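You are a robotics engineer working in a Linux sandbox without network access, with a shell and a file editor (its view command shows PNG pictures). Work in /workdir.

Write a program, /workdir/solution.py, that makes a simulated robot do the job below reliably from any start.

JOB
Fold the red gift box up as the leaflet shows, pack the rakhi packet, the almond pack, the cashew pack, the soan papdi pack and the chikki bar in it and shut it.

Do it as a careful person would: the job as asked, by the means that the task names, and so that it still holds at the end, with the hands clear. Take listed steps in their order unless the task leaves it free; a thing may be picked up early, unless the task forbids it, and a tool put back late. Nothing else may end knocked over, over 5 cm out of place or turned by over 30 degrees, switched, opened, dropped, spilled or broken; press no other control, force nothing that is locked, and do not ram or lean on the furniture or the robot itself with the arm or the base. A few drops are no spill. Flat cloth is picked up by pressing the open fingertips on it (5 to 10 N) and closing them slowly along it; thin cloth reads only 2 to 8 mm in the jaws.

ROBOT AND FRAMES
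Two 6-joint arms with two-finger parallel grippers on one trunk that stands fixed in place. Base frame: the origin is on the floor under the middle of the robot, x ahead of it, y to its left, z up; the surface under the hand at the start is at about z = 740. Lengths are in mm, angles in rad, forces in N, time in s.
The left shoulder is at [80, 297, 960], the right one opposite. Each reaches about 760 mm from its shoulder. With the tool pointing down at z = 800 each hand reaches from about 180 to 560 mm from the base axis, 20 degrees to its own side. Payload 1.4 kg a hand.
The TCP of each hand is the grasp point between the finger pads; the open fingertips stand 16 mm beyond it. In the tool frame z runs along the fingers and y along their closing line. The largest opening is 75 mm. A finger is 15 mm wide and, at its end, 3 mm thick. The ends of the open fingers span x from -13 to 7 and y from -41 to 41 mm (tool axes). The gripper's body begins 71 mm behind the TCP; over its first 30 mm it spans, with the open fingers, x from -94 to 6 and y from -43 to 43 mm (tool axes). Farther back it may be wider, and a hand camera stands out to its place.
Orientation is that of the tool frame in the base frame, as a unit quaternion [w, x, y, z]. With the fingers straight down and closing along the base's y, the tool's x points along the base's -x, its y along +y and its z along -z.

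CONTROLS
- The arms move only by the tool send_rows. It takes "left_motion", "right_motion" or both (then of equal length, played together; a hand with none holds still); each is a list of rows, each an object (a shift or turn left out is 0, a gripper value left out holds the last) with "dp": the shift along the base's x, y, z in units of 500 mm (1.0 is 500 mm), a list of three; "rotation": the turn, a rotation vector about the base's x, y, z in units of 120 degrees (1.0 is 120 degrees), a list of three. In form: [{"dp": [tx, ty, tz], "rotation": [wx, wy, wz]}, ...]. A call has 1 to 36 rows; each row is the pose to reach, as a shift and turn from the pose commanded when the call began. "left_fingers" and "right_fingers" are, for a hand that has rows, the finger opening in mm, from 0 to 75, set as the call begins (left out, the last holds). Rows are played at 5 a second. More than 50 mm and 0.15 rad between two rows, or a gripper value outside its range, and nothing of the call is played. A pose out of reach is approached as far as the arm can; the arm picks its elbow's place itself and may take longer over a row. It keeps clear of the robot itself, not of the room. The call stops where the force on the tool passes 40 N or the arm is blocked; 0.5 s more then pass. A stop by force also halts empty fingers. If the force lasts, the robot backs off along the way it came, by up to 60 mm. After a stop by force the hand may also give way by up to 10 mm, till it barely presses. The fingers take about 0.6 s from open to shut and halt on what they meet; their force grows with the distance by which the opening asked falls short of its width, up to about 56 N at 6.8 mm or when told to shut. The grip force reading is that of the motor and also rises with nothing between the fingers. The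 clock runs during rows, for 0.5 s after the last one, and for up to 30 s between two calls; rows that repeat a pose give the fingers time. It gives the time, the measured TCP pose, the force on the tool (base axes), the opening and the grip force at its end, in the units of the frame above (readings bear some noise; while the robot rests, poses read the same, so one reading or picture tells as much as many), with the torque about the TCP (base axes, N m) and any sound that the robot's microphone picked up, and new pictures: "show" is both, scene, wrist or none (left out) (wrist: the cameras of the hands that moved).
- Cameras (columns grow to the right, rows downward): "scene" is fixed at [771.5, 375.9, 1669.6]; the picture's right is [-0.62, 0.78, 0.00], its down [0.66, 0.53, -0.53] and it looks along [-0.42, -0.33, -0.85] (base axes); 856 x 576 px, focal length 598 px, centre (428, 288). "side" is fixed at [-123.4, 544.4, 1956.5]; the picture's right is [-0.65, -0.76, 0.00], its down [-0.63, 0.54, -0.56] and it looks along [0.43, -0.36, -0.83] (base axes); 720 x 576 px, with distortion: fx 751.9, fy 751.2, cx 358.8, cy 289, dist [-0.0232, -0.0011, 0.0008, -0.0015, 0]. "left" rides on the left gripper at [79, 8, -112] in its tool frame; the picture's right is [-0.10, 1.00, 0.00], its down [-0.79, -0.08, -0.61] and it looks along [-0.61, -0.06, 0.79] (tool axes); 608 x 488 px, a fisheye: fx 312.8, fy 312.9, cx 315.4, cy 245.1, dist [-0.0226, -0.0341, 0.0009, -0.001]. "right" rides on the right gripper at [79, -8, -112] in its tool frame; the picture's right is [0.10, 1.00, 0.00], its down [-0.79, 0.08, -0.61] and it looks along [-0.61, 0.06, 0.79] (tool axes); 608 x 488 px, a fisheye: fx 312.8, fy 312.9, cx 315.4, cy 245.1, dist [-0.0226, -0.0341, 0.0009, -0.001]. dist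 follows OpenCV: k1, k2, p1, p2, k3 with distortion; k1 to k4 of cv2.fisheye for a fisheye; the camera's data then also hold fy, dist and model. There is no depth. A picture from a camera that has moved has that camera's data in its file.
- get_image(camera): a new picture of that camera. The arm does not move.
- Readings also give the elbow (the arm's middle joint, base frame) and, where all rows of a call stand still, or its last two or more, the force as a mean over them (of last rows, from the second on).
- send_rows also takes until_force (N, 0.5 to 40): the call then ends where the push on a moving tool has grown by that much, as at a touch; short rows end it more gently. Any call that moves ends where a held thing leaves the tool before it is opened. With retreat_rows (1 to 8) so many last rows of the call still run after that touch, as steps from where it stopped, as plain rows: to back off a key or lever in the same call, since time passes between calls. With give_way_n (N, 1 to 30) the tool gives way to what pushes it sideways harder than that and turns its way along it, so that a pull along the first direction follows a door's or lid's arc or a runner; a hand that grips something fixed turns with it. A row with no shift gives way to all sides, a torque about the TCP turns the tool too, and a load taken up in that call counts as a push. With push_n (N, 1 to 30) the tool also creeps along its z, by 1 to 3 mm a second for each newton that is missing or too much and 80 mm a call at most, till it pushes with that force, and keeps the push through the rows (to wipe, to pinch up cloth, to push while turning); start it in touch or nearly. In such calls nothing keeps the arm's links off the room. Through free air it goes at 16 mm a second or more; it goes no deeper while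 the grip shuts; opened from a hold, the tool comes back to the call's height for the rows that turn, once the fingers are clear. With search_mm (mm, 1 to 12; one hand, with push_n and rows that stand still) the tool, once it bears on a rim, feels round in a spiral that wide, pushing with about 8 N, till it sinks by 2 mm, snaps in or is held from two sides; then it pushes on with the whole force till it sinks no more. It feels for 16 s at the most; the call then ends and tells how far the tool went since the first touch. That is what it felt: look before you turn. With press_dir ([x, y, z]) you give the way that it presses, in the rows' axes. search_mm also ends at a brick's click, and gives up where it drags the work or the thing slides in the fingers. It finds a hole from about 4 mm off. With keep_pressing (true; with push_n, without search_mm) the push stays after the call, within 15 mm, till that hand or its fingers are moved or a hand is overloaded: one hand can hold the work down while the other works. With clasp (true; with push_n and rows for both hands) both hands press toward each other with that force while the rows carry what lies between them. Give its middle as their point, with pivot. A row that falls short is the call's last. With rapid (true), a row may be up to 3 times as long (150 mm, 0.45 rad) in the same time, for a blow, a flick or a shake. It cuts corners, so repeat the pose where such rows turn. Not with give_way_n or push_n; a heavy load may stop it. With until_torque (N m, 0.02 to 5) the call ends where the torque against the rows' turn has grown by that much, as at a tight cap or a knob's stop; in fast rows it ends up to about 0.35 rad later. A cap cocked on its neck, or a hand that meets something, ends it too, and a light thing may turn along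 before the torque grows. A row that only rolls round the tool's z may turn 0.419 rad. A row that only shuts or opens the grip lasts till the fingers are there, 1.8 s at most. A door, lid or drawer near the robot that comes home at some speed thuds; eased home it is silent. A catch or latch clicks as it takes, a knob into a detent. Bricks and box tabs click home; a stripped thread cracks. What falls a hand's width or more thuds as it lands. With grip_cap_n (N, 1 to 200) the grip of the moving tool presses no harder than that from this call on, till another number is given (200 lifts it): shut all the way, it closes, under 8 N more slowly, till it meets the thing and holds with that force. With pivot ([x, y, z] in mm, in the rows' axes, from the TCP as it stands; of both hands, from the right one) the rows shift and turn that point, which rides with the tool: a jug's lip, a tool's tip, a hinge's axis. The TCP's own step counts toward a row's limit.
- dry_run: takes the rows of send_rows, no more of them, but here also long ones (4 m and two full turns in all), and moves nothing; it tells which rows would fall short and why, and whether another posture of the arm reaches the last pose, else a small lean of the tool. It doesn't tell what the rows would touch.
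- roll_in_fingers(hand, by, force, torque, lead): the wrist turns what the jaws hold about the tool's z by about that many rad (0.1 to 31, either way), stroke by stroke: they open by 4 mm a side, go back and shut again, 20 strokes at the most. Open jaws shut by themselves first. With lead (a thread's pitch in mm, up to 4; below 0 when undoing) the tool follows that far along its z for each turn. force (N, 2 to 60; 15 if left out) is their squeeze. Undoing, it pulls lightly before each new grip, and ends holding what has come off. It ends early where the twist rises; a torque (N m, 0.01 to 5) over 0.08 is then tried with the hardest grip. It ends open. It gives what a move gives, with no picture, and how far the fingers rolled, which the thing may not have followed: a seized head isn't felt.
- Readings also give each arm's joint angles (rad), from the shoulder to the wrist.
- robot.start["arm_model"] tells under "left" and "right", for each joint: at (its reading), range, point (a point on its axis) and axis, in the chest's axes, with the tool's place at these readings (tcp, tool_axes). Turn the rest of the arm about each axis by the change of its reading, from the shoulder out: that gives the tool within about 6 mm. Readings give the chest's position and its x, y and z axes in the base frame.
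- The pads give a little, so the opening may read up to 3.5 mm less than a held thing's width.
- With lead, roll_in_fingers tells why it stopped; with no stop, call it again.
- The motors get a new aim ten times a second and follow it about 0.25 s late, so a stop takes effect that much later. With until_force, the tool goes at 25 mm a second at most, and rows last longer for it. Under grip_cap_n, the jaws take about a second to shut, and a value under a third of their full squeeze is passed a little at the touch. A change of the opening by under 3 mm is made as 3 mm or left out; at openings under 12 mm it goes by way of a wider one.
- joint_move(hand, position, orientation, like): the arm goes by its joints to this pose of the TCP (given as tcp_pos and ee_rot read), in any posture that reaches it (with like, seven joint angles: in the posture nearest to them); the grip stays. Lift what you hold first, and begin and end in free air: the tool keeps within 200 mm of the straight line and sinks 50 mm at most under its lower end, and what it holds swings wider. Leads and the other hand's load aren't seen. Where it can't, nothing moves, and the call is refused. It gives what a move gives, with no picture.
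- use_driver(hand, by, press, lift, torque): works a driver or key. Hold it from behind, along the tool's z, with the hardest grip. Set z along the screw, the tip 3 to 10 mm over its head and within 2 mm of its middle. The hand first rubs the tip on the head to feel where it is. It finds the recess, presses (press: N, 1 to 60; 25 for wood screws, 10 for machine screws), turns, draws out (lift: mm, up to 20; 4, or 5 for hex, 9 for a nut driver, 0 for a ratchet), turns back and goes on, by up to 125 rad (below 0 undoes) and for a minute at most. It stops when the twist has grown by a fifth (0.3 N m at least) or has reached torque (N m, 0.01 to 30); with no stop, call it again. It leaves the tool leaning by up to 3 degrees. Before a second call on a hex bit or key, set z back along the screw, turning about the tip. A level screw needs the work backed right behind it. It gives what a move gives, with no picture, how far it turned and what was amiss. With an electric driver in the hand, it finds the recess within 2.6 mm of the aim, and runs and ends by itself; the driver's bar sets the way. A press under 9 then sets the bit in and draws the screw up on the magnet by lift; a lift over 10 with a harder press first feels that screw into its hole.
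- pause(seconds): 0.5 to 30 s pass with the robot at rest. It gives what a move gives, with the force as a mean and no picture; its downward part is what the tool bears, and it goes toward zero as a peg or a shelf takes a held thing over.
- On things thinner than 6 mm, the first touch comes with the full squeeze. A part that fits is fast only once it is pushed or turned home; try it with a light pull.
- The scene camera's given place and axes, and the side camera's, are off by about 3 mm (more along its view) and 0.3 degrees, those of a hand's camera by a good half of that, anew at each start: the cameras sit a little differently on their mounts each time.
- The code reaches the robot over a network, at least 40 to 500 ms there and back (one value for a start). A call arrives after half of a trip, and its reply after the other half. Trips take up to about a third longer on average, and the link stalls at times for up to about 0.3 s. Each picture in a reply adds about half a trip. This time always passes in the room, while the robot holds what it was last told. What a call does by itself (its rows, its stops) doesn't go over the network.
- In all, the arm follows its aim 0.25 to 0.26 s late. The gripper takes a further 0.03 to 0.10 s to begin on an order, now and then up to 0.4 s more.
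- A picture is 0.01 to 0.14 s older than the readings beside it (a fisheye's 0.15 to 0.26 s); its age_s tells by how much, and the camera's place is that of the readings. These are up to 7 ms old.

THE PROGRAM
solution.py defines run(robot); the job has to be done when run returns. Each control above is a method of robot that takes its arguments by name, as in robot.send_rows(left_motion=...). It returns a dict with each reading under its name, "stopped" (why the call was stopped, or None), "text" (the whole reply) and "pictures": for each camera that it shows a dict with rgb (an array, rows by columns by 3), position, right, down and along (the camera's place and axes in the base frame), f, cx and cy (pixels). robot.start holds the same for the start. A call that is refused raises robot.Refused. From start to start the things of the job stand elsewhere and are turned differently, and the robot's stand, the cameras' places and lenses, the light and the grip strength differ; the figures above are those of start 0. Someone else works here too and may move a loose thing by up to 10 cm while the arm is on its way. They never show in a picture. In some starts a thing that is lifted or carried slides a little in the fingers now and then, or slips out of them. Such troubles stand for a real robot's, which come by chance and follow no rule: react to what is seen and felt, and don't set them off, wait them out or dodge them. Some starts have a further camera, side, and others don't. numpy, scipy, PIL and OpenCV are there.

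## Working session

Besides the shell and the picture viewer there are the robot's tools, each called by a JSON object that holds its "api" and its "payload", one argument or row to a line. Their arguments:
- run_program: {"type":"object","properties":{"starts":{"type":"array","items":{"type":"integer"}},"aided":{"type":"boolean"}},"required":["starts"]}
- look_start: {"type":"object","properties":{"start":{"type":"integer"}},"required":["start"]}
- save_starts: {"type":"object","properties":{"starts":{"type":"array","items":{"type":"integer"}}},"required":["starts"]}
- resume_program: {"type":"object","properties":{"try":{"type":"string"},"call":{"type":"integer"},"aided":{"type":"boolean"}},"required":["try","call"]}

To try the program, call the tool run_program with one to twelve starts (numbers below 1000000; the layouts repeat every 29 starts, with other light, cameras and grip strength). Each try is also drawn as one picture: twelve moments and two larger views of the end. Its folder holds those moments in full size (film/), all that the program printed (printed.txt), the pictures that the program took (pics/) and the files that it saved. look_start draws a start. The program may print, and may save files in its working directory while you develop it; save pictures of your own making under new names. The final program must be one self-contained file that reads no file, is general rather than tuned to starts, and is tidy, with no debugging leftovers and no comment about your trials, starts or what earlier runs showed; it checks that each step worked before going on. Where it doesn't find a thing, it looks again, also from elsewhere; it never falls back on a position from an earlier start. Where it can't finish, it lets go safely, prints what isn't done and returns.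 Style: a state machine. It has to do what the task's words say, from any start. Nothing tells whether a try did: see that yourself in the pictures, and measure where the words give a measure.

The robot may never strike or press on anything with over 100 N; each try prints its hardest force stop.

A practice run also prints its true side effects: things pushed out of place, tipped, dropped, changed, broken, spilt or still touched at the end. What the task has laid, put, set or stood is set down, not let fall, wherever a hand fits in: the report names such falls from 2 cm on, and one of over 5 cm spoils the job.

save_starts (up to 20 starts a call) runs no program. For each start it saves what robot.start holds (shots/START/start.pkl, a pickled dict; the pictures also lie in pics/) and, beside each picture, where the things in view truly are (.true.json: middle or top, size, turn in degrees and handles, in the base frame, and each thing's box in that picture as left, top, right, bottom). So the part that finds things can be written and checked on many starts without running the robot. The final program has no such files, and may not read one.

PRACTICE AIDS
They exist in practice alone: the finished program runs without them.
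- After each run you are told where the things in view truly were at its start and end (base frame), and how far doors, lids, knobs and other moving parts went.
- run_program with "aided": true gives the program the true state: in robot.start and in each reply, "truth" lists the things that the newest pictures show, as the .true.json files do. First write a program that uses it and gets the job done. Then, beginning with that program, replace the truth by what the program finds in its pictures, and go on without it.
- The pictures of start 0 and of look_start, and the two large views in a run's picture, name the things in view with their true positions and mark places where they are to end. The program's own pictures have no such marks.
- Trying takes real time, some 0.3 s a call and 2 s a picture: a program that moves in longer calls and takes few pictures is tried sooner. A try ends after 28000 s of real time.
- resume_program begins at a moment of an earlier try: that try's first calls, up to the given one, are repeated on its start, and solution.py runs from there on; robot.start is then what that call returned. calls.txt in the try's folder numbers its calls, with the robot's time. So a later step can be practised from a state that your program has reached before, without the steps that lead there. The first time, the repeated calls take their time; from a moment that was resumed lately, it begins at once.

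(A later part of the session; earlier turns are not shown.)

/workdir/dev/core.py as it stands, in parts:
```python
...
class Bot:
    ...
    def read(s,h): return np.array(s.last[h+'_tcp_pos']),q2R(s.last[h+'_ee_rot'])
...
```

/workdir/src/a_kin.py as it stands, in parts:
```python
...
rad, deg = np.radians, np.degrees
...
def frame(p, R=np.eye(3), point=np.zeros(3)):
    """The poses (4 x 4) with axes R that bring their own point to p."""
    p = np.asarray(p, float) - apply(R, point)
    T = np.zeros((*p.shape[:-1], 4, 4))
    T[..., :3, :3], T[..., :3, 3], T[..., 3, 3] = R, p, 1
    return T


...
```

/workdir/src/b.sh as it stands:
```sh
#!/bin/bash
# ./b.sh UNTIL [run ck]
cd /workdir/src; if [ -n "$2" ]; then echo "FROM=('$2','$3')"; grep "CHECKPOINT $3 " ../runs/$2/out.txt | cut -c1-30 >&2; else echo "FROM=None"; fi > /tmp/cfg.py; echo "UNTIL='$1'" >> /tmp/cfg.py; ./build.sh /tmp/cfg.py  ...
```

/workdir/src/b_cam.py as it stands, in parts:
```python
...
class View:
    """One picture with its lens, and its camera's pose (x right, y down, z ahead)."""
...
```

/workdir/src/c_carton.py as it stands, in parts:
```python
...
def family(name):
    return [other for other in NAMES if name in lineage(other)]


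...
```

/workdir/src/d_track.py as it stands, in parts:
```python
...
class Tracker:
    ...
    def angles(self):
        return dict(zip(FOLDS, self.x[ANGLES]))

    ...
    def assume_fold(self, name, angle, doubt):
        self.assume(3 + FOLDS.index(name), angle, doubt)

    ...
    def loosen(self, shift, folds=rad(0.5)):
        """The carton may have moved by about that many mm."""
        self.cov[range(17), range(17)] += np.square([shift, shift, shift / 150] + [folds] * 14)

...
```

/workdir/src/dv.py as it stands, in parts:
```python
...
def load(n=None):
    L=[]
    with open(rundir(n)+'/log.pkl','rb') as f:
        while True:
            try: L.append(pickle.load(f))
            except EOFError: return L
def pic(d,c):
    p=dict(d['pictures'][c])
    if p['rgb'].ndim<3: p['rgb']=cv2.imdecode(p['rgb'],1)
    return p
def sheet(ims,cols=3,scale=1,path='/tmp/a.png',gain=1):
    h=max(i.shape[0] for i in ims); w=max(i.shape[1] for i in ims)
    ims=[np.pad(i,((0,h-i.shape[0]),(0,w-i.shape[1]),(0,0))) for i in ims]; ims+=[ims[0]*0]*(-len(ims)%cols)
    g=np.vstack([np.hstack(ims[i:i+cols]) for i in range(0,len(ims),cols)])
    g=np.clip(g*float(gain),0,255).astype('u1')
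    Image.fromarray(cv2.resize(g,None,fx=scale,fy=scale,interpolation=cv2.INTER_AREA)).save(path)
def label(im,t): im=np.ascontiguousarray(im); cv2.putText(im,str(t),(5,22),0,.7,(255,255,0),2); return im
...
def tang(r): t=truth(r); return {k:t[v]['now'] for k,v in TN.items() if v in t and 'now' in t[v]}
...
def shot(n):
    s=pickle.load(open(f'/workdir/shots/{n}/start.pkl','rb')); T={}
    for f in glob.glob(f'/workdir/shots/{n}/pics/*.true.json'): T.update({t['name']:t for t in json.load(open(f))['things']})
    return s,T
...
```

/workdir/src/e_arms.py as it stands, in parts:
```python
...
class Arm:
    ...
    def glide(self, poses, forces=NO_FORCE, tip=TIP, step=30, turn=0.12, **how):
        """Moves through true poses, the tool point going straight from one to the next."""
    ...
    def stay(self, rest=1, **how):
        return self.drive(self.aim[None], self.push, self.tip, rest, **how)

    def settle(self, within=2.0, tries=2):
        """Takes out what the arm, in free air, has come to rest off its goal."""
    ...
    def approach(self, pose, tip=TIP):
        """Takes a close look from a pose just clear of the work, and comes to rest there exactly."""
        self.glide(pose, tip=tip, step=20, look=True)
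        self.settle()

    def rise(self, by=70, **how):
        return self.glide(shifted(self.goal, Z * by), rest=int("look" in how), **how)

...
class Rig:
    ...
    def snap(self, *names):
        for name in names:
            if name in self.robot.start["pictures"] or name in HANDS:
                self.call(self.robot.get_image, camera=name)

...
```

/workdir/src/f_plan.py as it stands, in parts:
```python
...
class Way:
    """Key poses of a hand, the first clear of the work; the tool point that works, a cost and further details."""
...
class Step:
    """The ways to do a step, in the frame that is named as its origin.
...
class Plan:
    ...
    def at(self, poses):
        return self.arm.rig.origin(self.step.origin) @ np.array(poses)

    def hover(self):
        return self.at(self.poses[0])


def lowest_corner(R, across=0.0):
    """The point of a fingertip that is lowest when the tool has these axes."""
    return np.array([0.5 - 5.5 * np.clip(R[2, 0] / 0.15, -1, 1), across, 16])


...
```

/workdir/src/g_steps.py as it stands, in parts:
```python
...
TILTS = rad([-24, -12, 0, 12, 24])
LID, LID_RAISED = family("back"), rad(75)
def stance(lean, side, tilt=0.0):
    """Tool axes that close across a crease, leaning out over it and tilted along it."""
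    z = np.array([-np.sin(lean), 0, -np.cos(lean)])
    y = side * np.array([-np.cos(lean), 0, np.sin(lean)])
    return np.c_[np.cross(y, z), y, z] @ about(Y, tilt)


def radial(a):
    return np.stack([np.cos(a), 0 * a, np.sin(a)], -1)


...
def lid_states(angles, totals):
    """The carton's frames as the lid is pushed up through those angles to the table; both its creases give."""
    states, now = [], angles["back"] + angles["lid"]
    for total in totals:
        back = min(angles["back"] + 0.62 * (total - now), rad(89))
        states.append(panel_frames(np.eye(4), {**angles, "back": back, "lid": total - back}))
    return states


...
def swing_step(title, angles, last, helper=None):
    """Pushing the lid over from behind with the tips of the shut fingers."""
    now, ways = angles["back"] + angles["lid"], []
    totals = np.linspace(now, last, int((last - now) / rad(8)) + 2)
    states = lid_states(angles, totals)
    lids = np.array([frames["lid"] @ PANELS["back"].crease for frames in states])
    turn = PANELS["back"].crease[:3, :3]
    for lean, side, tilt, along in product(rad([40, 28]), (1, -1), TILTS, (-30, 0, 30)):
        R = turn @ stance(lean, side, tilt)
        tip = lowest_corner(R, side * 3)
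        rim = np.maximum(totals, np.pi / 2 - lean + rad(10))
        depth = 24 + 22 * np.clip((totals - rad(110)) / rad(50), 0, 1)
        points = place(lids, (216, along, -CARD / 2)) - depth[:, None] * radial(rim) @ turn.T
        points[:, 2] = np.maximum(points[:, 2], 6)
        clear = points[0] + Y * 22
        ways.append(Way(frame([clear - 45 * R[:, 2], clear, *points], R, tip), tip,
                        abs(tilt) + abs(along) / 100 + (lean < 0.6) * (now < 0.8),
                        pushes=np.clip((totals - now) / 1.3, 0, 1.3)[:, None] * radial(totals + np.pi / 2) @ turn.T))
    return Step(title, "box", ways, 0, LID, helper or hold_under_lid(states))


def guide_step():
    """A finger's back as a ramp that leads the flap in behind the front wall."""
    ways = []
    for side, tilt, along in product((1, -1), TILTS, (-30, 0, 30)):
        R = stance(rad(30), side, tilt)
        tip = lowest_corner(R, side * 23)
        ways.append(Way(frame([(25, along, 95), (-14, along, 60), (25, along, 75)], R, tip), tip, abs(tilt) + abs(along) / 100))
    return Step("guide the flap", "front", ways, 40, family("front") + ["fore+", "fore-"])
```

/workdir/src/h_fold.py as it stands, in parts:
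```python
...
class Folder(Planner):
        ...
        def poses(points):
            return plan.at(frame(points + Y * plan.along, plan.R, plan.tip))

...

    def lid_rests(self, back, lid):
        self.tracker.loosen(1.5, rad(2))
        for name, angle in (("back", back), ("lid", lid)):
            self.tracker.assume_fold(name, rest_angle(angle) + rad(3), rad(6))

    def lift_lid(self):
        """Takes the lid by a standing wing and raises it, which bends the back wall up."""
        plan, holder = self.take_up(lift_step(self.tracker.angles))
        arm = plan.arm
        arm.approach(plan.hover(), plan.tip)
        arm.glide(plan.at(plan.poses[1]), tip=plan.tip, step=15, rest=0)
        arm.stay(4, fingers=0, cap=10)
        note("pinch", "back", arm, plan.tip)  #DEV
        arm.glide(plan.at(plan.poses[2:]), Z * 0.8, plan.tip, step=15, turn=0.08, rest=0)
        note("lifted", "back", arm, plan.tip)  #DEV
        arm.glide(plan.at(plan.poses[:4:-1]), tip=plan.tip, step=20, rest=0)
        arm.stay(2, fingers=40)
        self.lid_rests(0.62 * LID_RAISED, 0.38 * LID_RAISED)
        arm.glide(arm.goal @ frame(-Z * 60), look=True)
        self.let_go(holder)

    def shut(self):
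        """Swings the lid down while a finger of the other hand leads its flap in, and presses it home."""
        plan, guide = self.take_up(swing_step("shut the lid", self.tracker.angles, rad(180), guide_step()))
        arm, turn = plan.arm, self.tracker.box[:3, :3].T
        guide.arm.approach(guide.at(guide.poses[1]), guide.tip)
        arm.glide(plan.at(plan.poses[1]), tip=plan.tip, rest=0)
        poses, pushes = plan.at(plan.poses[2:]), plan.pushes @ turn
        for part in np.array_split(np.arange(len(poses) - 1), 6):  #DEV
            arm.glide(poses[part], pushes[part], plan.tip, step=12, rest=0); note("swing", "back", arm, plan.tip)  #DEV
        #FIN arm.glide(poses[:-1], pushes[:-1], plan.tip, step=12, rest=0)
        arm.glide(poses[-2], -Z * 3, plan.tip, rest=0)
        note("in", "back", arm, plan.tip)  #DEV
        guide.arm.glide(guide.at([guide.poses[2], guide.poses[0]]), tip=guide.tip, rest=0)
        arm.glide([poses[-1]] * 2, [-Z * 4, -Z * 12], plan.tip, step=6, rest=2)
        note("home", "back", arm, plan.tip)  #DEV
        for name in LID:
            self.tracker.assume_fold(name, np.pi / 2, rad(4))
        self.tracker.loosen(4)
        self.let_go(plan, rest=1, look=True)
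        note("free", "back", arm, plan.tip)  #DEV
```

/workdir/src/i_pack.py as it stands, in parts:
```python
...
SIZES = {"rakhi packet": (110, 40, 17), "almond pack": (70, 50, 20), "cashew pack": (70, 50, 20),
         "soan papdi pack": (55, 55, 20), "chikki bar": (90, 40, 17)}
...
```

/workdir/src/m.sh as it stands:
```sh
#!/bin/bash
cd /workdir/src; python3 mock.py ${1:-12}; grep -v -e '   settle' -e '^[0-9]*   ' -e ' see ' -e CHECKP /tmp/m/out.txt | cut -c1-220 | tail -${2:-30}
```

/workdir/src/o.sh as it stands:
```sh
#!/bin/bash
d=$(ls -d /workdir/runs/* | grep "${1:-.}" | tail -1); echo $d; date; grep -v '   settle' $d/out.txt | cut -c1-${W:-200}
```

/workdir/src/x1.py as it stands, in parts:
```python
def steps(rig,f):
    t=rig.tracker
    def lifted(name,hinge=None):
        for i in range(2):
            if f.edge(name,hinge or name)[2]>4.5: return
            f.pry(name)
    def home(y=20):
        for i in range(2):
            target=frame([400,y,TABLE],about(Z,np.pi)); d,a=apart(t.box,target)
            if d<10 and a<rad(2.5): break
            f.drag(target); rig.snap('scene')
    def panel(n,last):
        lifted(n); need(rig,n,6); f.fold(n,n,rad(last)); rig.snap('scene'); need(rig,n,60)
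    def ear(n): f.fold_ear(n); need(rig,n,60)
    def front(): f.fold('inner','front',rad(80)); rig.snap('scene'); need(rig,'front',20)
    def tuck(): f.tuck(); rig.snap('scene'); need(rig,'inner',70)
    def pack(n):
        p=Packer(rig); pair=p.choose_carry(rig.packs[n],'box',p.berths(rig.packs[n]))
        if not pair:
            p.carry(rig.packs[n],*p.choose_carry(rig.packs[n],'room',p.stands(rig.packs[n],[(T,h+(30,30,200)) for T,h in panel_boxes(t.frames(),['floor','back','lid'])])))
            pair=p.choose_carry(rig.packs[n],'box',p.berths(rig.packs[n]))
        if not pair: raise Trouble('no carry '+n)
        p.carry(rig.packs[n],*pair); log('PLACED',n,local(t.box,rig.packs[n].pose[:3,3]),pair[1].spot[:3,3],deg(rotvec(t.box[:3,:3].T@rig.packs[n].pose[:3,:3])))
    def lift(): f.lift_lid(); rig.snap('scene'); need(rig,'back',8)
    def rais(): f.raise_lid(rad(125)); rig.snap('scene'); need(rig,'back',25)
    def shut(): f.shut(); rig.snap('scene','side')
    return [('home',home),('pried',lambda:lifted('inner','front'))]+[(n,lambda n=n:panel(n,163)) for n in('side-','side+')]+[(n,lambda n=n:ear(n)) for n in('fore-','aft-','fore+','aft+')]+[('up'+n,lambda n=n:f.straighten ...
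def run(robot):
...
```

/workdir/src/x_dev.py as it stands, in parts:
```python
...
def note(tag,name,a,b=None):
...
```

{"api": "resume_program", "payload": {
  "try": "032_start12",
  "call": 341,
  "aided": true
}}

```text
start 12: the program ran to its end; ended at 803 s after 47 calls; force stops 0; side effects: gift lid is still touched; picture: runs/034_start12/film.png
truly, at the start (base frame, mm): red gift box middle [408.0, 62.0, 742.0], turned -170.0 degrees; rakhi packet middle [321.0, 450.0, 748.0], turned -17.0 degrees; red gift box inside top [408.0, 61.0, 743.0], turned -170.0 degrees; almond pack middle [437.0, 437.0, 750.0], turned -163.0 degrees; cashew pack middle [535.0, 453.0, 750.0], turned -93.0 degrees; soan papdi pack middle [339.0, 312.0, 750.0], turned -61.0 degrees; chikki bar middle [442.0, -360.0, 748.0], turned -114.0 degrees; red gift box inner wall middle [377.0, 232.0, 742.0], turned to 0.0 degrees (shut 90.0, open 0.0); red gift box right lid wing middle [333.0, -180.0, 742.0], turned to 0.0 degrees (shut 90.0, open 0.0); red gift box lid flap middle [466.0, -257.0, 742.0], turned to -0.0 degrees (shut 90.0, open 0.0); red gift box wall top middle [382.0, 203.0, 742.0], turned to -0.0 degrees (shut 90.0, open 0.0); red gift box front wall middle [387.0, 174.0, 742.0], turned to -0.0 degrees (shut 90.0, open 0.0); red gift box right front ear middle [262.0, 150.0, 742.0], turned to -0.0 degrees (shut 90.0, open 0.0); red gift box lid middle [448.0, -155.0, 741.0], turned to 0.1 degrees (shut 90.0, open 0.0); red gift box left front ear middle [513.0, 196.0, 742.0], turned to -0.0 degrees (shut 90.0, open 0.0); red gift box right back ear middle [302.0, -72.0, 742.0], turned to -0.0 degrees (shut 90.0, open 0.0)
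truly, at the end (base frame, mm): red gift box middle [398.0, 110.0, 741.0], turned 180.0 degrees; rakhi packet middle [397.0, 74.0, 751.0], turned -1.0 degrees; red gift box inside top [398.0, 108.0, 743.0], turned 180.0 degrees; almond pack middle [440.0, 141.0, 753.0], turned 180.0 degrees; cashew pack middle [358.0, 142.0, 753.0], turned 180.0 degrees; soan papdi pack middle [435.0, 144.0, 773.0], turned -91.0 degrees; chikki bar middle [399.0, 76.0, 768.0], turned -179.0 degrees; red gift box lid middle [398.0, 85.0, 839.0], turned to 63.5 degrees (shut 90.0, open 0.0); red gift box wall top middle [398.0, 193.0, 794.0], turned to 91.3 degrees (shut 90.0, open 0.0); red gift box lid flap middle [398.0, 164.0, 864.0], turned to 94.8 degrees (shut 90.0, open 0.0); red gift box front wall middle [398.0, 197.0, 768.0], turned to 89.5 degrees (shut 90.0, open 0.0); red gift box inner wall middle [398.0, 189.0, 768.0], turned to 87.9 degrees (shut 90.0, open 0.0); red gift box left lid wing middle [493.0, 99.0, 823.0], turned to 95.1 degrees (shut 90.0, open 0.0); red gift box right lid wing middle [303.0, 100.0, 823.0], turned to 94.8 degrees (shut 90.0, open 0.0); red gift box back wall middle [398.0, 20.0, 768.0], turned to 83.4 degrees (shut 90.0, open 0.0); red gift box left side middle [500.0, 109.0, 768.0], turned to 89.7 degrees (shut 90.0, open 0.0)
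truly, parts that move: red gift box inner wall turns from 90 (shut) to 0 (open) degrees: 0 at the start, 0 to 87.9 on the way, 87.9 at the end; red gift box right lid wing turns from 90 (shut) to 0 (open) degrees: 0 at the start, 0 to 95 on the way, 94.8 at the end; red gift box lid flap turns from 90 (shut) to 0 (open) degrees: -0 at the start, -0 to 121.6 on the way, 94.8 at the end; red gift box wall top turns from 90 (shut) to 0 (open) degrees: -0 at the start, -0 to 91.5 on the way, 91.3 at the end; red gift box front wall turns from 90 (shut) to 0 (open) degrees: -0 at the start, -0 to 89.5 on the way, 89.5 at the end; red gift box right front ear turns from 90 (shut) to 0 (open) degrees: -0 at the start, -0 to 89.6 on the way, 89.6 at the end; red gift box lid turns from 90 (shut) to 0 (open) degrees: 0.1 at the start, -1.5 to 94.6 on the way, 63.5 at the end; red gift box left front ear turns from 90 (shut) to 0 (open) degrees: -0 at the start, -0 to 89.6 on the way, 89.6 at the end
```

```bash
cd /workdir/src; ./o.sh | cut -c1-200 | tail -70
```

```text
/workdir/runs/034_start12
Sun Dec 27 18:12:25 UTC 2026
341 t=719 PICK UP THE CHIKKI BAR  right score 1.35 at [-42. 457.  19.] z [-0.22, -0.48, -0.85] x [-0.4, -0.8, 0.5] 
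341 t=719 SET DOWN THE CHIKKI BAR  right score 1.37 at [ 69. 447.  20.] z [-0.53, -0.0, -0.85] x [-0.8, -0.0, 0.5] 
343 see right 0.91 23 [ 1.4 -2.1] -0.7 
346   grip [ 2.8 -1.8 -5.3] aim [ 1.7  0.  -5. ] w 39.6 g 15.7 F [ 1. -2.  1.]  [398.0, 89.0] -179.0
349 see right 0.94 16 [ 1.3 -2.1] -0.7 
353   down [ 74.  446.8   2.7] aim [ 73.2 446.6   3.5] w 39.6 g 15.6 F [-1.  0.  2.]  [398.0, 89.0] -179.0
355 see right 0.84 19 [ 1.3 -2. ] -0.7 
355 t=744 PICK UP THE CHIKKI BAR  right score 1.72 at [ 75. 447.  20.] z [0.17, 0.0, -0.98] x [-1.0, -0.0, -0.2] 
355 t=744 SET DOWN THE CHIKKI BAR  right score 1.37 at [ 6. 38. 40.] z [0.17, 0.0, -0.98] x [-1.0, -0.0, -0.2] 
357 see right 0.75 72 [ 1.3 -2.1] -0.7 
360   grip [10.3 -0.8 -6.3] aim [ 6.5 -0.  -5. ] w 39.6 g 14.5 F [-0. -0.  0.]  [398.0, 89.0] -179.0
364 see right 0.74 115 [ 1.6 -1.7] -0.7 
370   down [11.7 39.  21.9] aim [ 9.  37.9 23.3] w 39.6 g 14.2 F [2. 3. 1.]  [398.0, 89.0] -179.0
372 see right 0.74 118 [ 1.6 -1.7] -0.7 
372 PLACED chikki bar [-0.2 38.3 28. ] [ 2.5 37.9 28.3] [0.  0.  0.7]
372 CHECKPOINT chikki front=90 top=91 inner=87 back=14 flap=94 side+=89 fore+=90 aft+=87 wing+=95 side-=89 fore-=90 aft-=90 wing-=94 | truth front=90 top=92 inner=88 back=15 side+=89 fore+=90 aft+=86 
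372 t=772 SHUT THE LID  right score 1.86 at [ -0. 319.  40.] z [-0.0, 0.64, -0.77] x [-1.0, -0.0, 0.0] | left score 1.94 at [  -0. -101.   64.] z [0.0, -0.5, -0.87] x [-1.0, -0.0, 0.0] gap 41
375 see left 0.9 160 [ 1.4 -1.7] -0.7 
379   swing [165.7   0.7 106.5] aim [165.3  -0.  102.1] w 0.0 g 42.2 F [ 1. -1. -1.] lid=2 flap=95 wing+=95 wing-=95 [398.0, 90.0] -179.0
380   swing [ 86.9   0.9 171.7] aim [ 86.5  -0.  169. ] w 0.0 g 42.8 F [ 1.  0. -2.] lid=8 flap=95 wing+=95 wing-=95 [398.0, 91.0] -179.0
381   swing [ -4.5   1.  191.6] aim [ -4.7  -0.  186.2] w 0.0 g 42.4 F [ 2. -2. -1.] lid=9 flap=95 wing+=95 wing-=95 [398.0, 91.0] -179.0
382   swing [-63.7   1.  164.3] aim [-67.5  -0.  162.9] w 0.0 g 42.7 F [ 3. -3.  1.] lid=18 flap=95 wing+=95 wing-=95 [398.0, 111.0] 180.0
383   swing [-104.6    1.8  128.8] aim [-102.2   -0.   118.5] w 0.0 g 43.0 F [ 1. -2.  2.] lid=45 flap=95 wing+=95 wing-=95 [398.0, 111.0] 180.0
384   swing [-120.     4.3   88.6] aim [-114.8   -0.    70.6] w 0.0 g 42.7 F [1. 0. 4.] back=90 lid=68 flap=122 wing+=95 wing-=95 [398.0, 111.0] 180.0
385   in [-117.5    4.5   83.2] aim [-114.8   -0.    70.6] w 0.0 g 42.3 F [-0.  1.  3.] back=88 lid=74 flap=120 wing+=95 wing-=95 [398.0, 110.0] 180.0
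387   home [-107.4    0.4   46. ] aim [-116.1   -0.    54.4] w 0.0 g 42.3 F [-0. -1. 12.] back=88 lid=95 flap=95 wing-=95 [398.0, 109.0] 180.0
388 see right 0.14 49 [  3.5 -22.4] 0.2 back=90/83 lid=90/64 flap=90/95 wing+=90/95 wing-=90/95
388   free [-114.3   -0.1  116.7] aim [-115.7   -2.4  114.2] w 0.0 g 43.1 F [ 1. -1. -1.] back=83 lid=64 flap=95 wing+=95 wing-=95 [398.0, 110.0] 180.0
388 CHECKPOINT shut front=89 top=91 inner=87 back=83 lid=64 flap=95 side+=89 fore+=90 aft+=87 wing+=95 side-=89 fore-=90 aft-=90 wing-=95 | truth front=90 top=91 inner=88 back=83 lid=64 flap=95 wing+=
```

```bash
cd /workdir/src; cat > /tmp/v.py <<'E'
from dv import *
L=load('34_12')
ims=[label(pic(d,c)['rgb'],f"{d['n']} {c}") for d in L for c in d['pictures'] if d['n']>=388]
F=sorted(glob.glob('/workdir/runs/034_start12/film/*')); print(F)
ims+=[np.array(Image.open(f).convert('RGB')) for f in F[-1:]]
sheet(ims,2,1)
for d in L:
    if d['n']>=384: print(d['n'],d['time_s'],tang(d))
E
PYTHONPATH=$PYTHONPATH:. python3 /tmp/v.py
```

```text
['/workdir/runs/034_start12/film/00_718s.png', '/workdir/runs/034_start12/film/01_718s.png', '/workdir/runs/034_start12/film/02_757s.png', '/workdir/runs/034_start12/film/03_757s.png', '/workdir/runs/034_start12/film/04_757s.png', '/workdir/runs/034_start12/film/05_757s.png', '/workdir/runs/034_start12/film/06_797s.png', '/workdir/runs/034_start12/film/07_797s.png', '/workdir/runs/034_start12/film/08_797s.png', '/workdir/runs/034_start12/film/09_797s.png', '/workdir/runs/034_start12/film/10_803s.png', '/workdir/runs/034_start12/film/11_803s.png']
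384 796.2 {'front': 89.5, 'top': 91.3, 'inner': 87.9, 'back': 90.4, 'lid': 68.5, 'flap': 121.6, 'fore+': 89.6, 'wing+': 94.9, 'wing-': 95.2}
385 797.1 {'front': 89.5, 'top': 91.3, 'inner': 87.9, 'back': 87.6, 'lid': 74.4, 'flap': 120.5, 'fore+': 89.6, 'wing+': 94.9, 'wing-': 95.2}
386 798.4 {'front': 89.5, 'top': 91.3, 'inner': 87.9, 'back': 87.3, 'lid': 79.4, 'flap': 95.1, 'fore+': 89.6, 'wing+': 94.9, 'wing-': 95.2}
387 800.7 {'front': 89.5, 'top': 91.3, 'inner': 87.9, 'back': 87.8, 'lid': 94.6, 'flap': 94.9, 'fore+': 89.6, 'side-': 89.7, 'wing-': 95.1}
388 802.8 {'front': 89.5, 'top': 91.3, 'inner': 87.9, 'back': 83.4, 'lid': 63.5, 'flap': 94.8, 'wing+': 94.8, 'side-': 89.7, 'wing-': 95.1}
```

View /tmp/a.png

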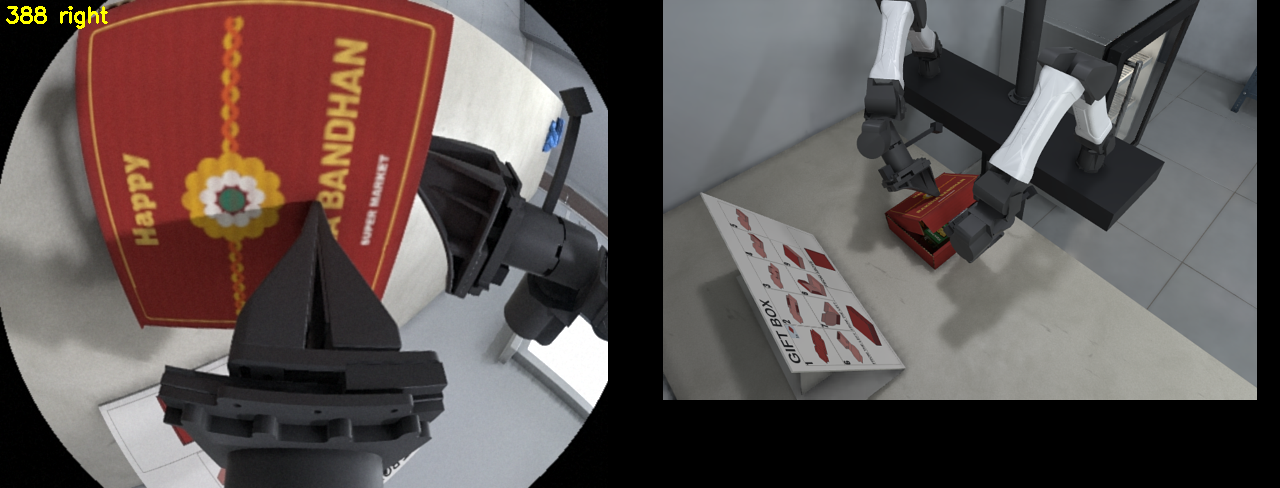

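```bash
cd /workdir; ls; ls *.png /tmp/*.png 2>/dev/null | head -40; ls runs | head -40; ls runs/001*/pics 2>/dev/null | head -30
```

```text
__pycache__
dev
pics
runs
shots
solution.py
src
start0
/tmp/a.png
/tmp/g0.png
/tmp/g1.png
/tmp/g2.png
/tmp/g3.png
003_start0
004_start12
005_start12
006_start12
007_start12
008_start12
009_start12
010_start12
011_start12
012_start12
013_start12
014_start12
015_start12
016_start12
017_start12
017_start5
018_start12
019_start12
020_start12
021_start12
022_start12
022_start6
023_start12
024_start12
025_start12
026_start12
026_start6
027_start12
028_start12
029_start12
030_start12
031_start12
032_start12
033_start12
034_start12
```

```bash
cd /workdir; ls dev pics runs/003_start0 runs/003_start0/pics; cd src; cat > /tmp/v.py <<'E'
from dv import *
s,T=shot(12); v=View('scene',s['pictures']['scene'])
ims=[]
for n in (3,24,18):
    s,T=shot(n); ims.append(s['pictures']['scene']['rgb'])
sheet(ims,2,0.9)
E
PYTHONPATH=$PYTHONPATH:. python3 /tmp/v.py
```

```text
dev:
a1.py
a10.py
a11.py
a12.py
a2.py
a3.py
a4.py
a5.py
a6.py
a7.py
a8.py
a9.py
blank_avg.npy
build.sh
cal12.pkl
carton.py
core.py
e1.py
e2.py
e3.py
e4.py
e5.py
e6.py
e7.py
e8.py
e9.py
f_fold_v1.py
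geo.py
kin.py
lg.py
rect.py
v.py
x0.py
x1.py

pics:

runs/003_start0:
calls.txt
film
film.png
pics
printed.txt
solution.py

runs/003_start0/pics:
000_left.json
000_left.png
000_right.json
000_right.png
000_scene.json
000_scene.png
000_side.json
000_side.png
002_right.json
002_right.png
004_right.json
004_right.png
005_right.json
005_right.png
006_right.json
006_right.png
008_right.json
008_right.png
009_right.json
009_right.png
010_right.json
010_right.png
010_scene.json
010_scene.png
011_right.json
011_right.png
011_scene.json
011_scene.png
012_side.json
012_side.png
```

```bash
cd /workdir/src; cat > /tmp/v.py <<'E'
from dv import *
ims=[np.array(Image.open(f'/workdir/runs/003_start0/pics/{n}_right.png').convert('RGB'))[::-1,::-1] for n in ('006','008','009','010')]
sheet(ims,2,1.25)
E
PYTHONPATH=$PYTHONPATH:. python3 /tmp/v.py
```

```text
(no output)
```

View /tmp/a.png

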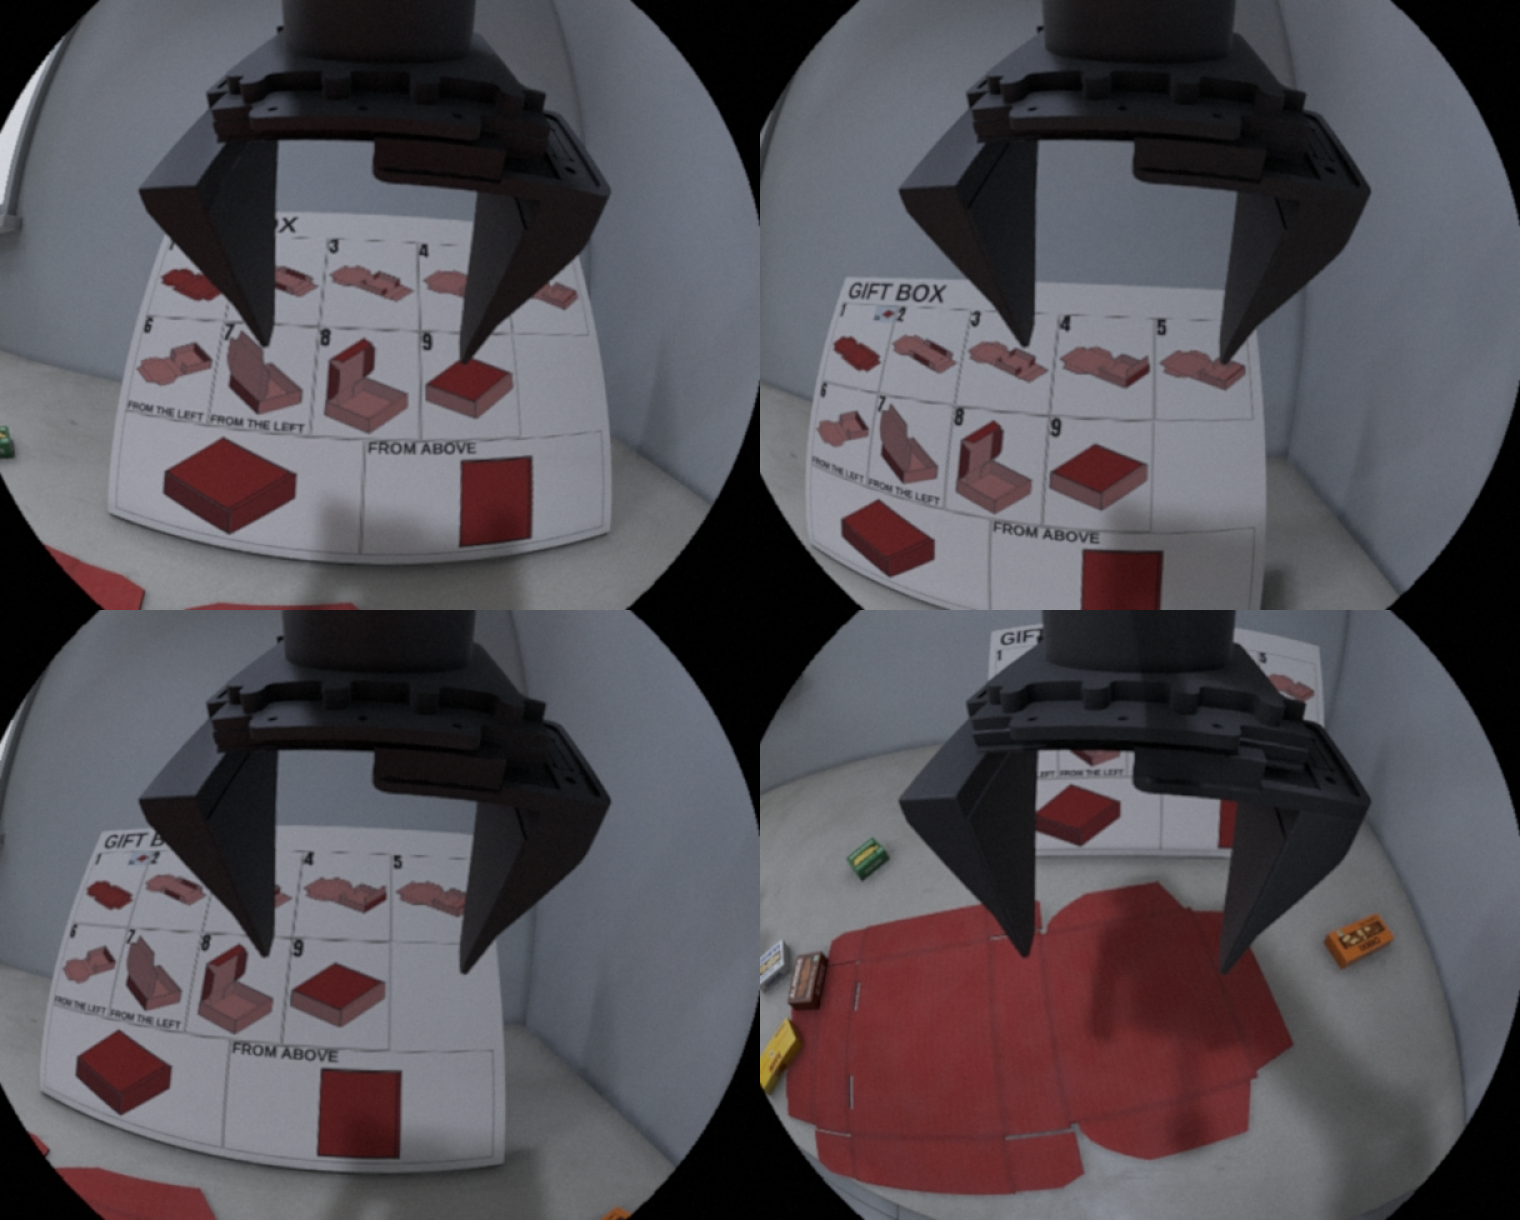

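```bash
cd /workdir/src; python3 - <<'E'
s=open('g_steps.py').read()
a=s.index('def guide_step'); 
s=s[:a]+'''def guide_step():
    """Fingers astride the front wall: they hold the carton, and the back of one leads the flap in behind the wall."""
    ways, lean = [], rad(26)
    for side, tilt, along in product((1, -1), TILTS, (-30, 0, 30)):
        R, astride = stance(lean, side, tilt), np.array([-4.8, along, 44])
        tip, out = lowest_corner(R), radial(np.pi / 2 - lean)
        ways.append(Way(frame([astride + 24 * out, astride, astride + 55 * out], R, tip), tip, abs(tilt) + abs(along) / 100))
    return Step("guide the flap", "front", ways, 30, family("front") + ["fore+", "fore-"])


'''
s=s.replace("pushes=np.clip((totals - now) / 1.3, 0, 1.3)[:, None]","pushes=np.interp(totals, rad([15, 100, 145, 165]), [0, 1.3, 1.8, 4])[:, None]")
open('g_steps.py','w').write(s)
s=open('h_fold.py').read()
s=s.replace('''        guide.arm.approach(guide.at(guide.poses[1]), guide.tip)
''','''        guide.arm.approach(guide.hover(), guide.tip)
        guide.arm.glide(guide.at(guide.poses[1]), tip=guide.tip, step=10)
        guide.arm.settle()
        guide.arm.stay(fingers=19)
        note("astride", "front", guide.arm, guide.tip)  #DEV
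''')
s=s.replace('''np.array_split(np.arange(len(poses) - 1), 6)''','''np.split(np.arange(len(poses) - 1), [-9, -6, -4, -3, -2, -1])''')
s=s.replace('''        arm.glide(poses[-2], -Z * 3, plan.tip, rest=0)
        note("in", "back", arm, plan.tip)  #DEV
        guide.arm.glide(guide.at([guide.poses[2], guide.poses[0]]), tip=guide.tip, rest=0)
''','''        note("in", "front", guide.arm, guide.tip)  #DEV
        guide.arm.glide(guide.at(guide.poses[2]), tip=guide.tip, step=12, rest=0, fingers=24)
        note("out", "back", arm, plan.tip)  #DEV
''')
s=s.replace('''        note("free", "back", arm, plan.tip)  #DEV
''','''        note("free", "back", arm, plan.tip)  #DEV
        arm.rise(80); guide.arm.rise(60)  #DEV
        for _ in range(3): arm.stay(30); self.rig.snap("scene"); note("later", "back", arm, plan.tip)  #DEV
''')
open('h_fold.py','w').write(s)
s=open('x1.py').read()
s=s.replace("panel('flap',171)","panel('flap',142)").replace("for n in SIZES]","for n in SIZES if 0]")
open('x1.py','w').write(s)
E
./b.sh shut 031_start12 click; ./m.sh
```

```text
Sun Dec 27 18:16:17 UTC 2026
cpu 1.5813593864440918
239 t=531 PRY UP THE FLAP  right score 1.48 at [ 49. 323.  17.] z [-0.0, 0.05, -1.0] x [-1.0, -0.0, 0.0] 
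250 t=552 FOLD THE FLAP  right score 1.97 at [ -0. 321.  24.] z [-0.0, 0.18, -0.98] x [-1.0, -0.0, 0.0] | left score 1.71 at [ 36. -21.  19.] z [-0.2, 0.07, -0.98] x [-0.9, 0.3, 0.2] gap 132
261 t=572 FOLD THE BACK WALL UP  right score 1.17 at [ 94. 252.  40.] z [-0.08, 0.41, -0.91] x [-0.0, -0.9, -0.4] | left score 0.67 at [-30. -43.  20.] z [-0.08, -0.49, -0.87] x [0.1, 0.9, -0.5] gap 30
273 t=596 SHUT THE LID  right score 1.60 at [ 29. 291. 105.] z [-0.01, 0.64, -0.77] x [-1.0, -0.0, 0.0] | left score 1.88 at [ -0. -89.  60.] z [0.0, -0.44, -0.9] x [-1.0, -0.0, 0.0] gap 41239 CHECKPOINT click front=90 
```

{"api": "resume_program", "payload": {
  "try": "031_start12",
  "call": 239,
  "aided": true
}}

```text
start 12: the program ran to its end; ended at 669 s after 59 calls; force stops 0; side effects: none; picture: runs/035_start12/film.png
truly, at the start (base frame, mm): red gift box middle [408.0, 62.0, 742.0], turned -170.0 degrees; rakhi packet middle [321.0, 450.0, 748.0], turned -17.0 degrees; red gift box inside top [408.0, 61.0, 743.0], turned -170.0 degrees; almond pack middle [437.0, 437.0, 750.0], turned -163.0 degrees; cashew pack middle [535.0, 453.0, 750.0], turned -93.0 degrees; soan papdi pack middle [339.0, 312.0, 750.0], turned -61.0 degrees; chikki bar middle [442.0, -360.0, 748.0], turned -114.0 degrees; red gift box inner wall middle [377.0, 232.0, 742.0], turned to 0.0 degrees (shut 90.0, open 0.0); red gift box right lid wing middle [333.0, -180.0, 742.0], turned to 0.0 degrees (shut 90.0, open 0.0); red gift box lid flap middle [466.0, -257.0, 742.0], turned to -0.0 degrees (shut 90.0, open 0.0); red gift box wall top middle [382.0, 203.0, 742.0], turned to -0.0 degrees (shut 90.0, open 0.0); red gift box front wall middle [387.0,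 174.0, 742.0], turned to -0.0 degrees (shut 90.0, open 0.0); red gift box right front ear middle [262.0, 150.0, 742.0], turned to -0.0 degrees (shut 90.0, open 0.0); red gift box lid middle [448.0, -155.0, 741.0], turned to 0.1 degrees (shut 90.0, open 0.0); red gift box left front ear middle [513.0, 196.0, 742.0], turned to -0.0 degrees (shut 90.0, open 0.0); red gift box right back ear middle [302.0, -72.0, 742.0], turned to -0.0 degrees (shut 90.0, open 0.0)
truly, at the end (base frame, mm): red gift box middle [398.0, 94.0, 741.0], turned 180.0 degrees; rakhi packet middle [321.0, 450.0, 748.0], turned -17.0 degrees; red gift box inside top [398.0, 92.0, 743.0], turned 180.0 degrees; almond pack middle [437.0, 437.0, 750.0], turned -163.0 degrees; cashew pack middle [535.0, 453.0, 750.0], turned -93.0 degrees; soan papdi pack middle [339.0, 312.0, 750.0], turned -61.0 degrees; chikki bar middle [443.0, -372.0, 748.0], turned -115.0 degrees; red gift box wall top middle [398.0, 177.0, 794.0], turned to 91.5 degrees (shut 90.0, open 0.0); red gift box front wall middle [398.0, 180.0, 768.0], turned to 89.5 degrees (shut 90.0, open 0.0); red gift box inner wall middle [398.0, 173.0, 768.0], turned to 87.8 degrees (shut 90.0, open 0.0); red gift box right front ear middle [326.0, 177.0, 768.0], turned to 89.6 degrees (shut 90.0, open 0.0); red gift box right side middle [296.0, 94.0, 768.0], turned to 89.4 degrees (shut 90.0, open 0.0); red gift box left side middle [500.0, 93.0, 768.0], turned to 89.3 degrees (shut 90.0, open 0.0); red gift box right back ear middle [325.0, 8.0, 768.0], turned to 85.7 degrees (shut 90.0, open 0.0); red gift box left back ear middle [470.0, 10.0, 768.0], turned to 89.1 degrees (shut 90.0, open 0.0); red gift box back wall middle [398.0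, -19.0, 748.0], turned to 13.7 degrees (shut 90.0, open 0.0)
truly, parts that move: red gift box inner wall turns from 90 (shut) to 0 (open) degrees: 0 at the start, 0 to 99.4 on the way, 87.8 at the end; red gift box right lid wing turns from 90 (shut) to 0 (open) degrees: 0 at the start, 0 to 95.4 on the way, 95 at the end; red gift box lid flap turns from 90 (shut) to 0 (open) degrees: -0 at the start, -0 to 151.6 on the way, 82.4 at the end; red gift box wall top turns from 90 (shut) to 0 (open) degrees: -0 at the start, -0 to 91.5 on the way, 91.5 at the end; red gift box front wall turns from 90 (shut) to 0 (open) degrees: -0 at the start, -0 to 89.6 on the way, 89.5 at the end; red gift box right front ear turns from 90 (shut) to 0 (open) degrees: -0 at the start, -0 to 89.6 on the way, 89.6 at the end; red gift box lid turns from 90 (shut) to 0 (open) degrees: 0.1 at the start, -1.5 to 7.4 on the way, -1.5 at the end; red gift box left front ear turns from 90 (shut) to 0 (open) degrees: -0 at the start, -0 to 89.6 on the way, 89.6 at the end
```

```bash
cd /workdir/src; ./o.sh | cut -c1-200 | tail -42
```

```text
/workdir/runs/035_start12
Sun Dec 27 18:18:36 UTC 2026
239 t=531 PRY UP THE FLAP  right score 1.48 at [ 49. 323.  17.] z [-0.0, 0.05, -1.0] x [-1.0, -0.0, 0.0] 
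241 see right 0.88 154 [ 0.3 -1.3] -0.5 
243   land [ 52.5 -51.9  -5. ] aim [ 50.9 -50.   -1.4] w 63.4 g 0.0 F [0. 1. 9.]  [399.0, 89.0] -179.0
246   nip [ 49.4 -53.5  -6.8] aim [ 46.4 -52.1  -1.2] w 52.5 g 15.0 F [-1.  3. 23.]  [398.0, 87.0] -179.0
247   lean 15 [ -4.5 -52.3  -3.8] aim [ -4.7 -52.1   1.4] w 51.8 g 11.5 F [ 1.  0. 24.] flap=14 [398.0, 87.0] -179.0
248   lean 29 [ -5.9 -52.6  -3.9] aim [ -4.7 -52.1   1.4] w 49.8 g 10.5 F [-0.  0. 24.] flap=29 [398.0, 87.0] -179.0
249   lean 44 [ -3.4 -52.9  -6. ] aim [ -4.7 -52.1   1.4] w 42.6 g 7.1 F [ 1. -2. 24.] flap=39 [398.0, 88.0] -179.0
251 see right 0.9 131 [ 3.4 -3.1] -0.8 
251 t=559 FOLD THE FLAP  right score 1.97 at [ -0. 322.  23.] z [-0.0, 0.18, -0.98] x [-1.0, -0.0, 0.0] | left score 1.70 at [ 36. -21.  19.] z [-0.2, 0.07, -0.98] x [-0.9, 0.3, 0.2] gap 132
255 see right 0.95 120 [ 3.3 -2.9] -0.8 
257   hook [38.2 -2.2 -3.5] aim [41.4  0.  -1.2] w 74.9 g 1.6 F [ 5. -0.  5.] flap=15 [398.0, 88.0] -179.0
258   sweep [ 4.2 -2.1 32.5] aim [ 7.7  0.  31.5] w 74.9 g 1.7 F [ 4.  0. -1.] flap=76 [398.0, 88.0] -179.0
259   sweep [-33.3  -2.8  13.9] aim [-24.9   0.   20.8] w 74.6 g 1.1 F [ 3. -2.  3.] flap=152 [398.0, 88.0] -179.0
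262 see right 0.97 129 [ 3.5 -2.9] -0.8 
262 CHECKPOINT flap front=90 top=91 inner=88 flap=78 side+=89 fore+=90 aft+=85 wing+=95 side-=89 fore-=90 aft-=90 wing-=94 | truth front=90 top=92 inner=88 flap=78 side+=89 fore+=90 aft+=85 fore-=90
262 t=581 FOLD THE BACK WALL UP  right score 1.18 at [ 94. 252.  41.] z [-0.08, 0.4, -0.91] x [-0.0, -0.9, -0.4] | left score 0.67 at [-30. -43.  20.] z [-0.08, -0.49, -0.87] x [0.1, 0.9, -0.5] gap 29
266 see right 0.91 157 [ 2.5 -2.7] -0.6 
270   pinch [165.1 -96.8  20.3] aim [164.4 -95.3  22.1] w 2.6 g 14.4 F [-1. -1.  1.] flap=78 wing+=95 [398.0, 88.0] -179.0
271   lifted [ 55.1 -97.7 149.6] aim [ 44.2 -95.3 151.7] w 2.6 g 11.5 F [ 6. -4. -2.] lid=4 flap=78 wing+=95 [398.0, 88.0] -179.0
274 see right 0.44 121 [ 3.1 -3.3] -0.7 
275 CHECKPOINT lift front=90 top=91 inner=88 back=16 lid=16 flap=79 side+=88 fore+=90 aft+=85 wing+=95 side-=88 fore-=90 aft-=90 wing-=95 | truth front=90 top=92 inner=88 side+=89 fore+=90 aft+=86 win
275 t=610 SHUT THE LID  right score 1.60 at [ 29. 298.  92.] z [-0.0, 0.64, -0.77] x [-1.0, -0.0, 0.0] | left score 1.88 at [ -0. -89.  60.] z [0.0, -0.44, -0.9] x [-1.0, -0.0, 0.0] gap 41
278 see left 0.48 146 [ 1.4 -2. ] -0.5 lid=16/-2
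282   astride [-3.8  0.2 42.9] aim [-4.8 -0.  44. ] w 19.1 g 0.1 F [ 0. -2. -1.] front=90 top=92 inner=88 side+=89 fore+=90 side-=89 [398.0, 88.0] -179.0
284   swing [ -4.4 -28.7 187.5] aim [ -1.5 -30.  182. ] w 0.0 g 44.3 F [ 0. -3. -1.] back=14 [398.0, 94.0] 180.0
285   swing [-63.4 -30.6 161. ] aim [-61.4 -30.  159.4] w 0.0 g 44.3 F [ 2. -3.  0.] back=14 [398.0, 93.0] 180.0
286   swing [-91.  -29.8 132.6] aim [-91.1 -30.  132.5] w 0.0 g 44.9 F [ 2. -4.  0.] back=14 [398.0, 93.0] 180.0
287   swing [-99.7 -31.1 113. ] aim [-102.5  -30.   117.2] w 0.0 g 44.6 F [ 1. -2.  1.] back=14 [398.0, 93.0] 180.0
288   swing [-101.7  -30.3   94.4] aim [-107.3  -30.   101.2] w 0.0 g 44.4 F [0. 1. 1.] back=14 [398.0, 93.0] 180.0
289   swing [-101.2  -33.    71.2] aim [-111.4  -30.    85.7] w 0.0 g 44.7 F [1. 0. 1.] back=14 [398.0, 93.0] 180.0
290   swing [-102.2  -34.    52.8] aim [-114.8  -30.    70.2] w 0.0 g 44.7 F [-0.  3.  0.] back=14 [398.0, 93.0] 180.0
290   in [-3.1 -0.  42.5] aim [-4.8 -0.  44. ] w 19.1 g 0.1 F [ 0. -1. -0.] front=90 top=92 inner=88 side+=89 fore+=90 side-=89 [398.0, 93.0] 180.0
291   out [-102.1  -34.1   52.6] aim [-114.8  -30.    70.2] w 0.0 g 44.5 F [ 1. -1.  0.] back=14 [398.0, 93.0] 180.0
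292   home [-74.7 -48.8  -0.2] aim [-116.1  -30.    54.4] w 0.0 g 44.5 F [-1.  1.  4.] back=14 [398.0, 93.0] 180.0
293 see right 0.75 48 [ 3.4 -1.7] -0.9 back=92/14
293   free [-105.6  -31.2  117.3] aim [-108.5  -32.8  115.7] w 0.0 g 44.5 F [ 1. -2. -1.] back=14 [398.0, 94.0] 180.0
296   later [-106.7  -29.8  198.3] aim [-108.5  -32.8  195.7] w 0.0 g 44.6 F [-0. -0. -1.] back=14 [398.0, 94.0] 180.0
297   later [-106.7  -29.6  198.9] aim [-108.5  -32.8  195.7] w 0.0 g 44.6 F [-1. -0.  0.] back=14 [398.0, 94.0] 180.0
298   later [-107.1  -29.7  199.6] aim [-108.5  -32.8  195.7] w 0.0 g 44.8 F [-1.  0. -1.] back=14 [398.0, 94.0] 180.0
298 CHECKPOINT shut front=88 top=92 inner=88 back=14 lid=90 flap=90 side+=90 fore+=90 aft+=85 wing+=90 side-=89 fore-=90 aft-=90 wing-=90 | truth front=90 top=92 inner=88 back=14 side+=89 fore+=90 aft
```

```bash
cd /workdir/src; python3 - <<'E'
s=open('g_steps.py').read()
s=s.replace('''pushed up through those angles to the table; both its creases give."""''','''pushed up through those angles to the table; the back wall goes first."""''')
s=s.replace('min(angles["back"] + 0.62 * (total - now), rad(89))','min(angles["back"] + 0.88 * (total - now), rad(89))')
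open('g_steps.py','w').write(s)
s=open('h_fold.py').read()
a=s.index('    def lid_rests'); b=s.index('    def lift_lid')
s=s[:a]+s[b:]
s=s.replace('''        self.lid_rests(0.62 * LID_RAISED, 0.38 * LID_RAISED)
''','''        self.tracker.loosen(1.5, rad(2))
        self.tracker.assume_fold("back", rad(15), rad(4))
''')
open('h_fold.py','w').write(s)
E
./b.sh shut 035_start12 flap; ./m.sh
```

```text
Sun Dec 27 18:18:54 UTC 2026
cpu 1.0157506465911865
262 t=581 FOLD THE BACK WALL UP  right score 0.86 at [ 94. 252.  41.] z [-0.08, 0.4, -0.91] x [-0.0, -0.9, -0.4] | left score 0.67 at [-30. -43.  20.] z [-0.08, -0.49, -0.87] x [0.1, 0.9, -0.5] gap 15
274 t=605 SHUT THE LID  right score 1.60 at [ 29. 318.  46.] z [-0.0, 0.64, -0.77] x [-1.0, -0.0, 0.0] | left score 1.88 at [ -0. -89.  60.] z [0.0, -0.44, -0.9] x [-1.0, -0.0, 0.0] gap 41262 CHECKPOINT flap front=90 t
```

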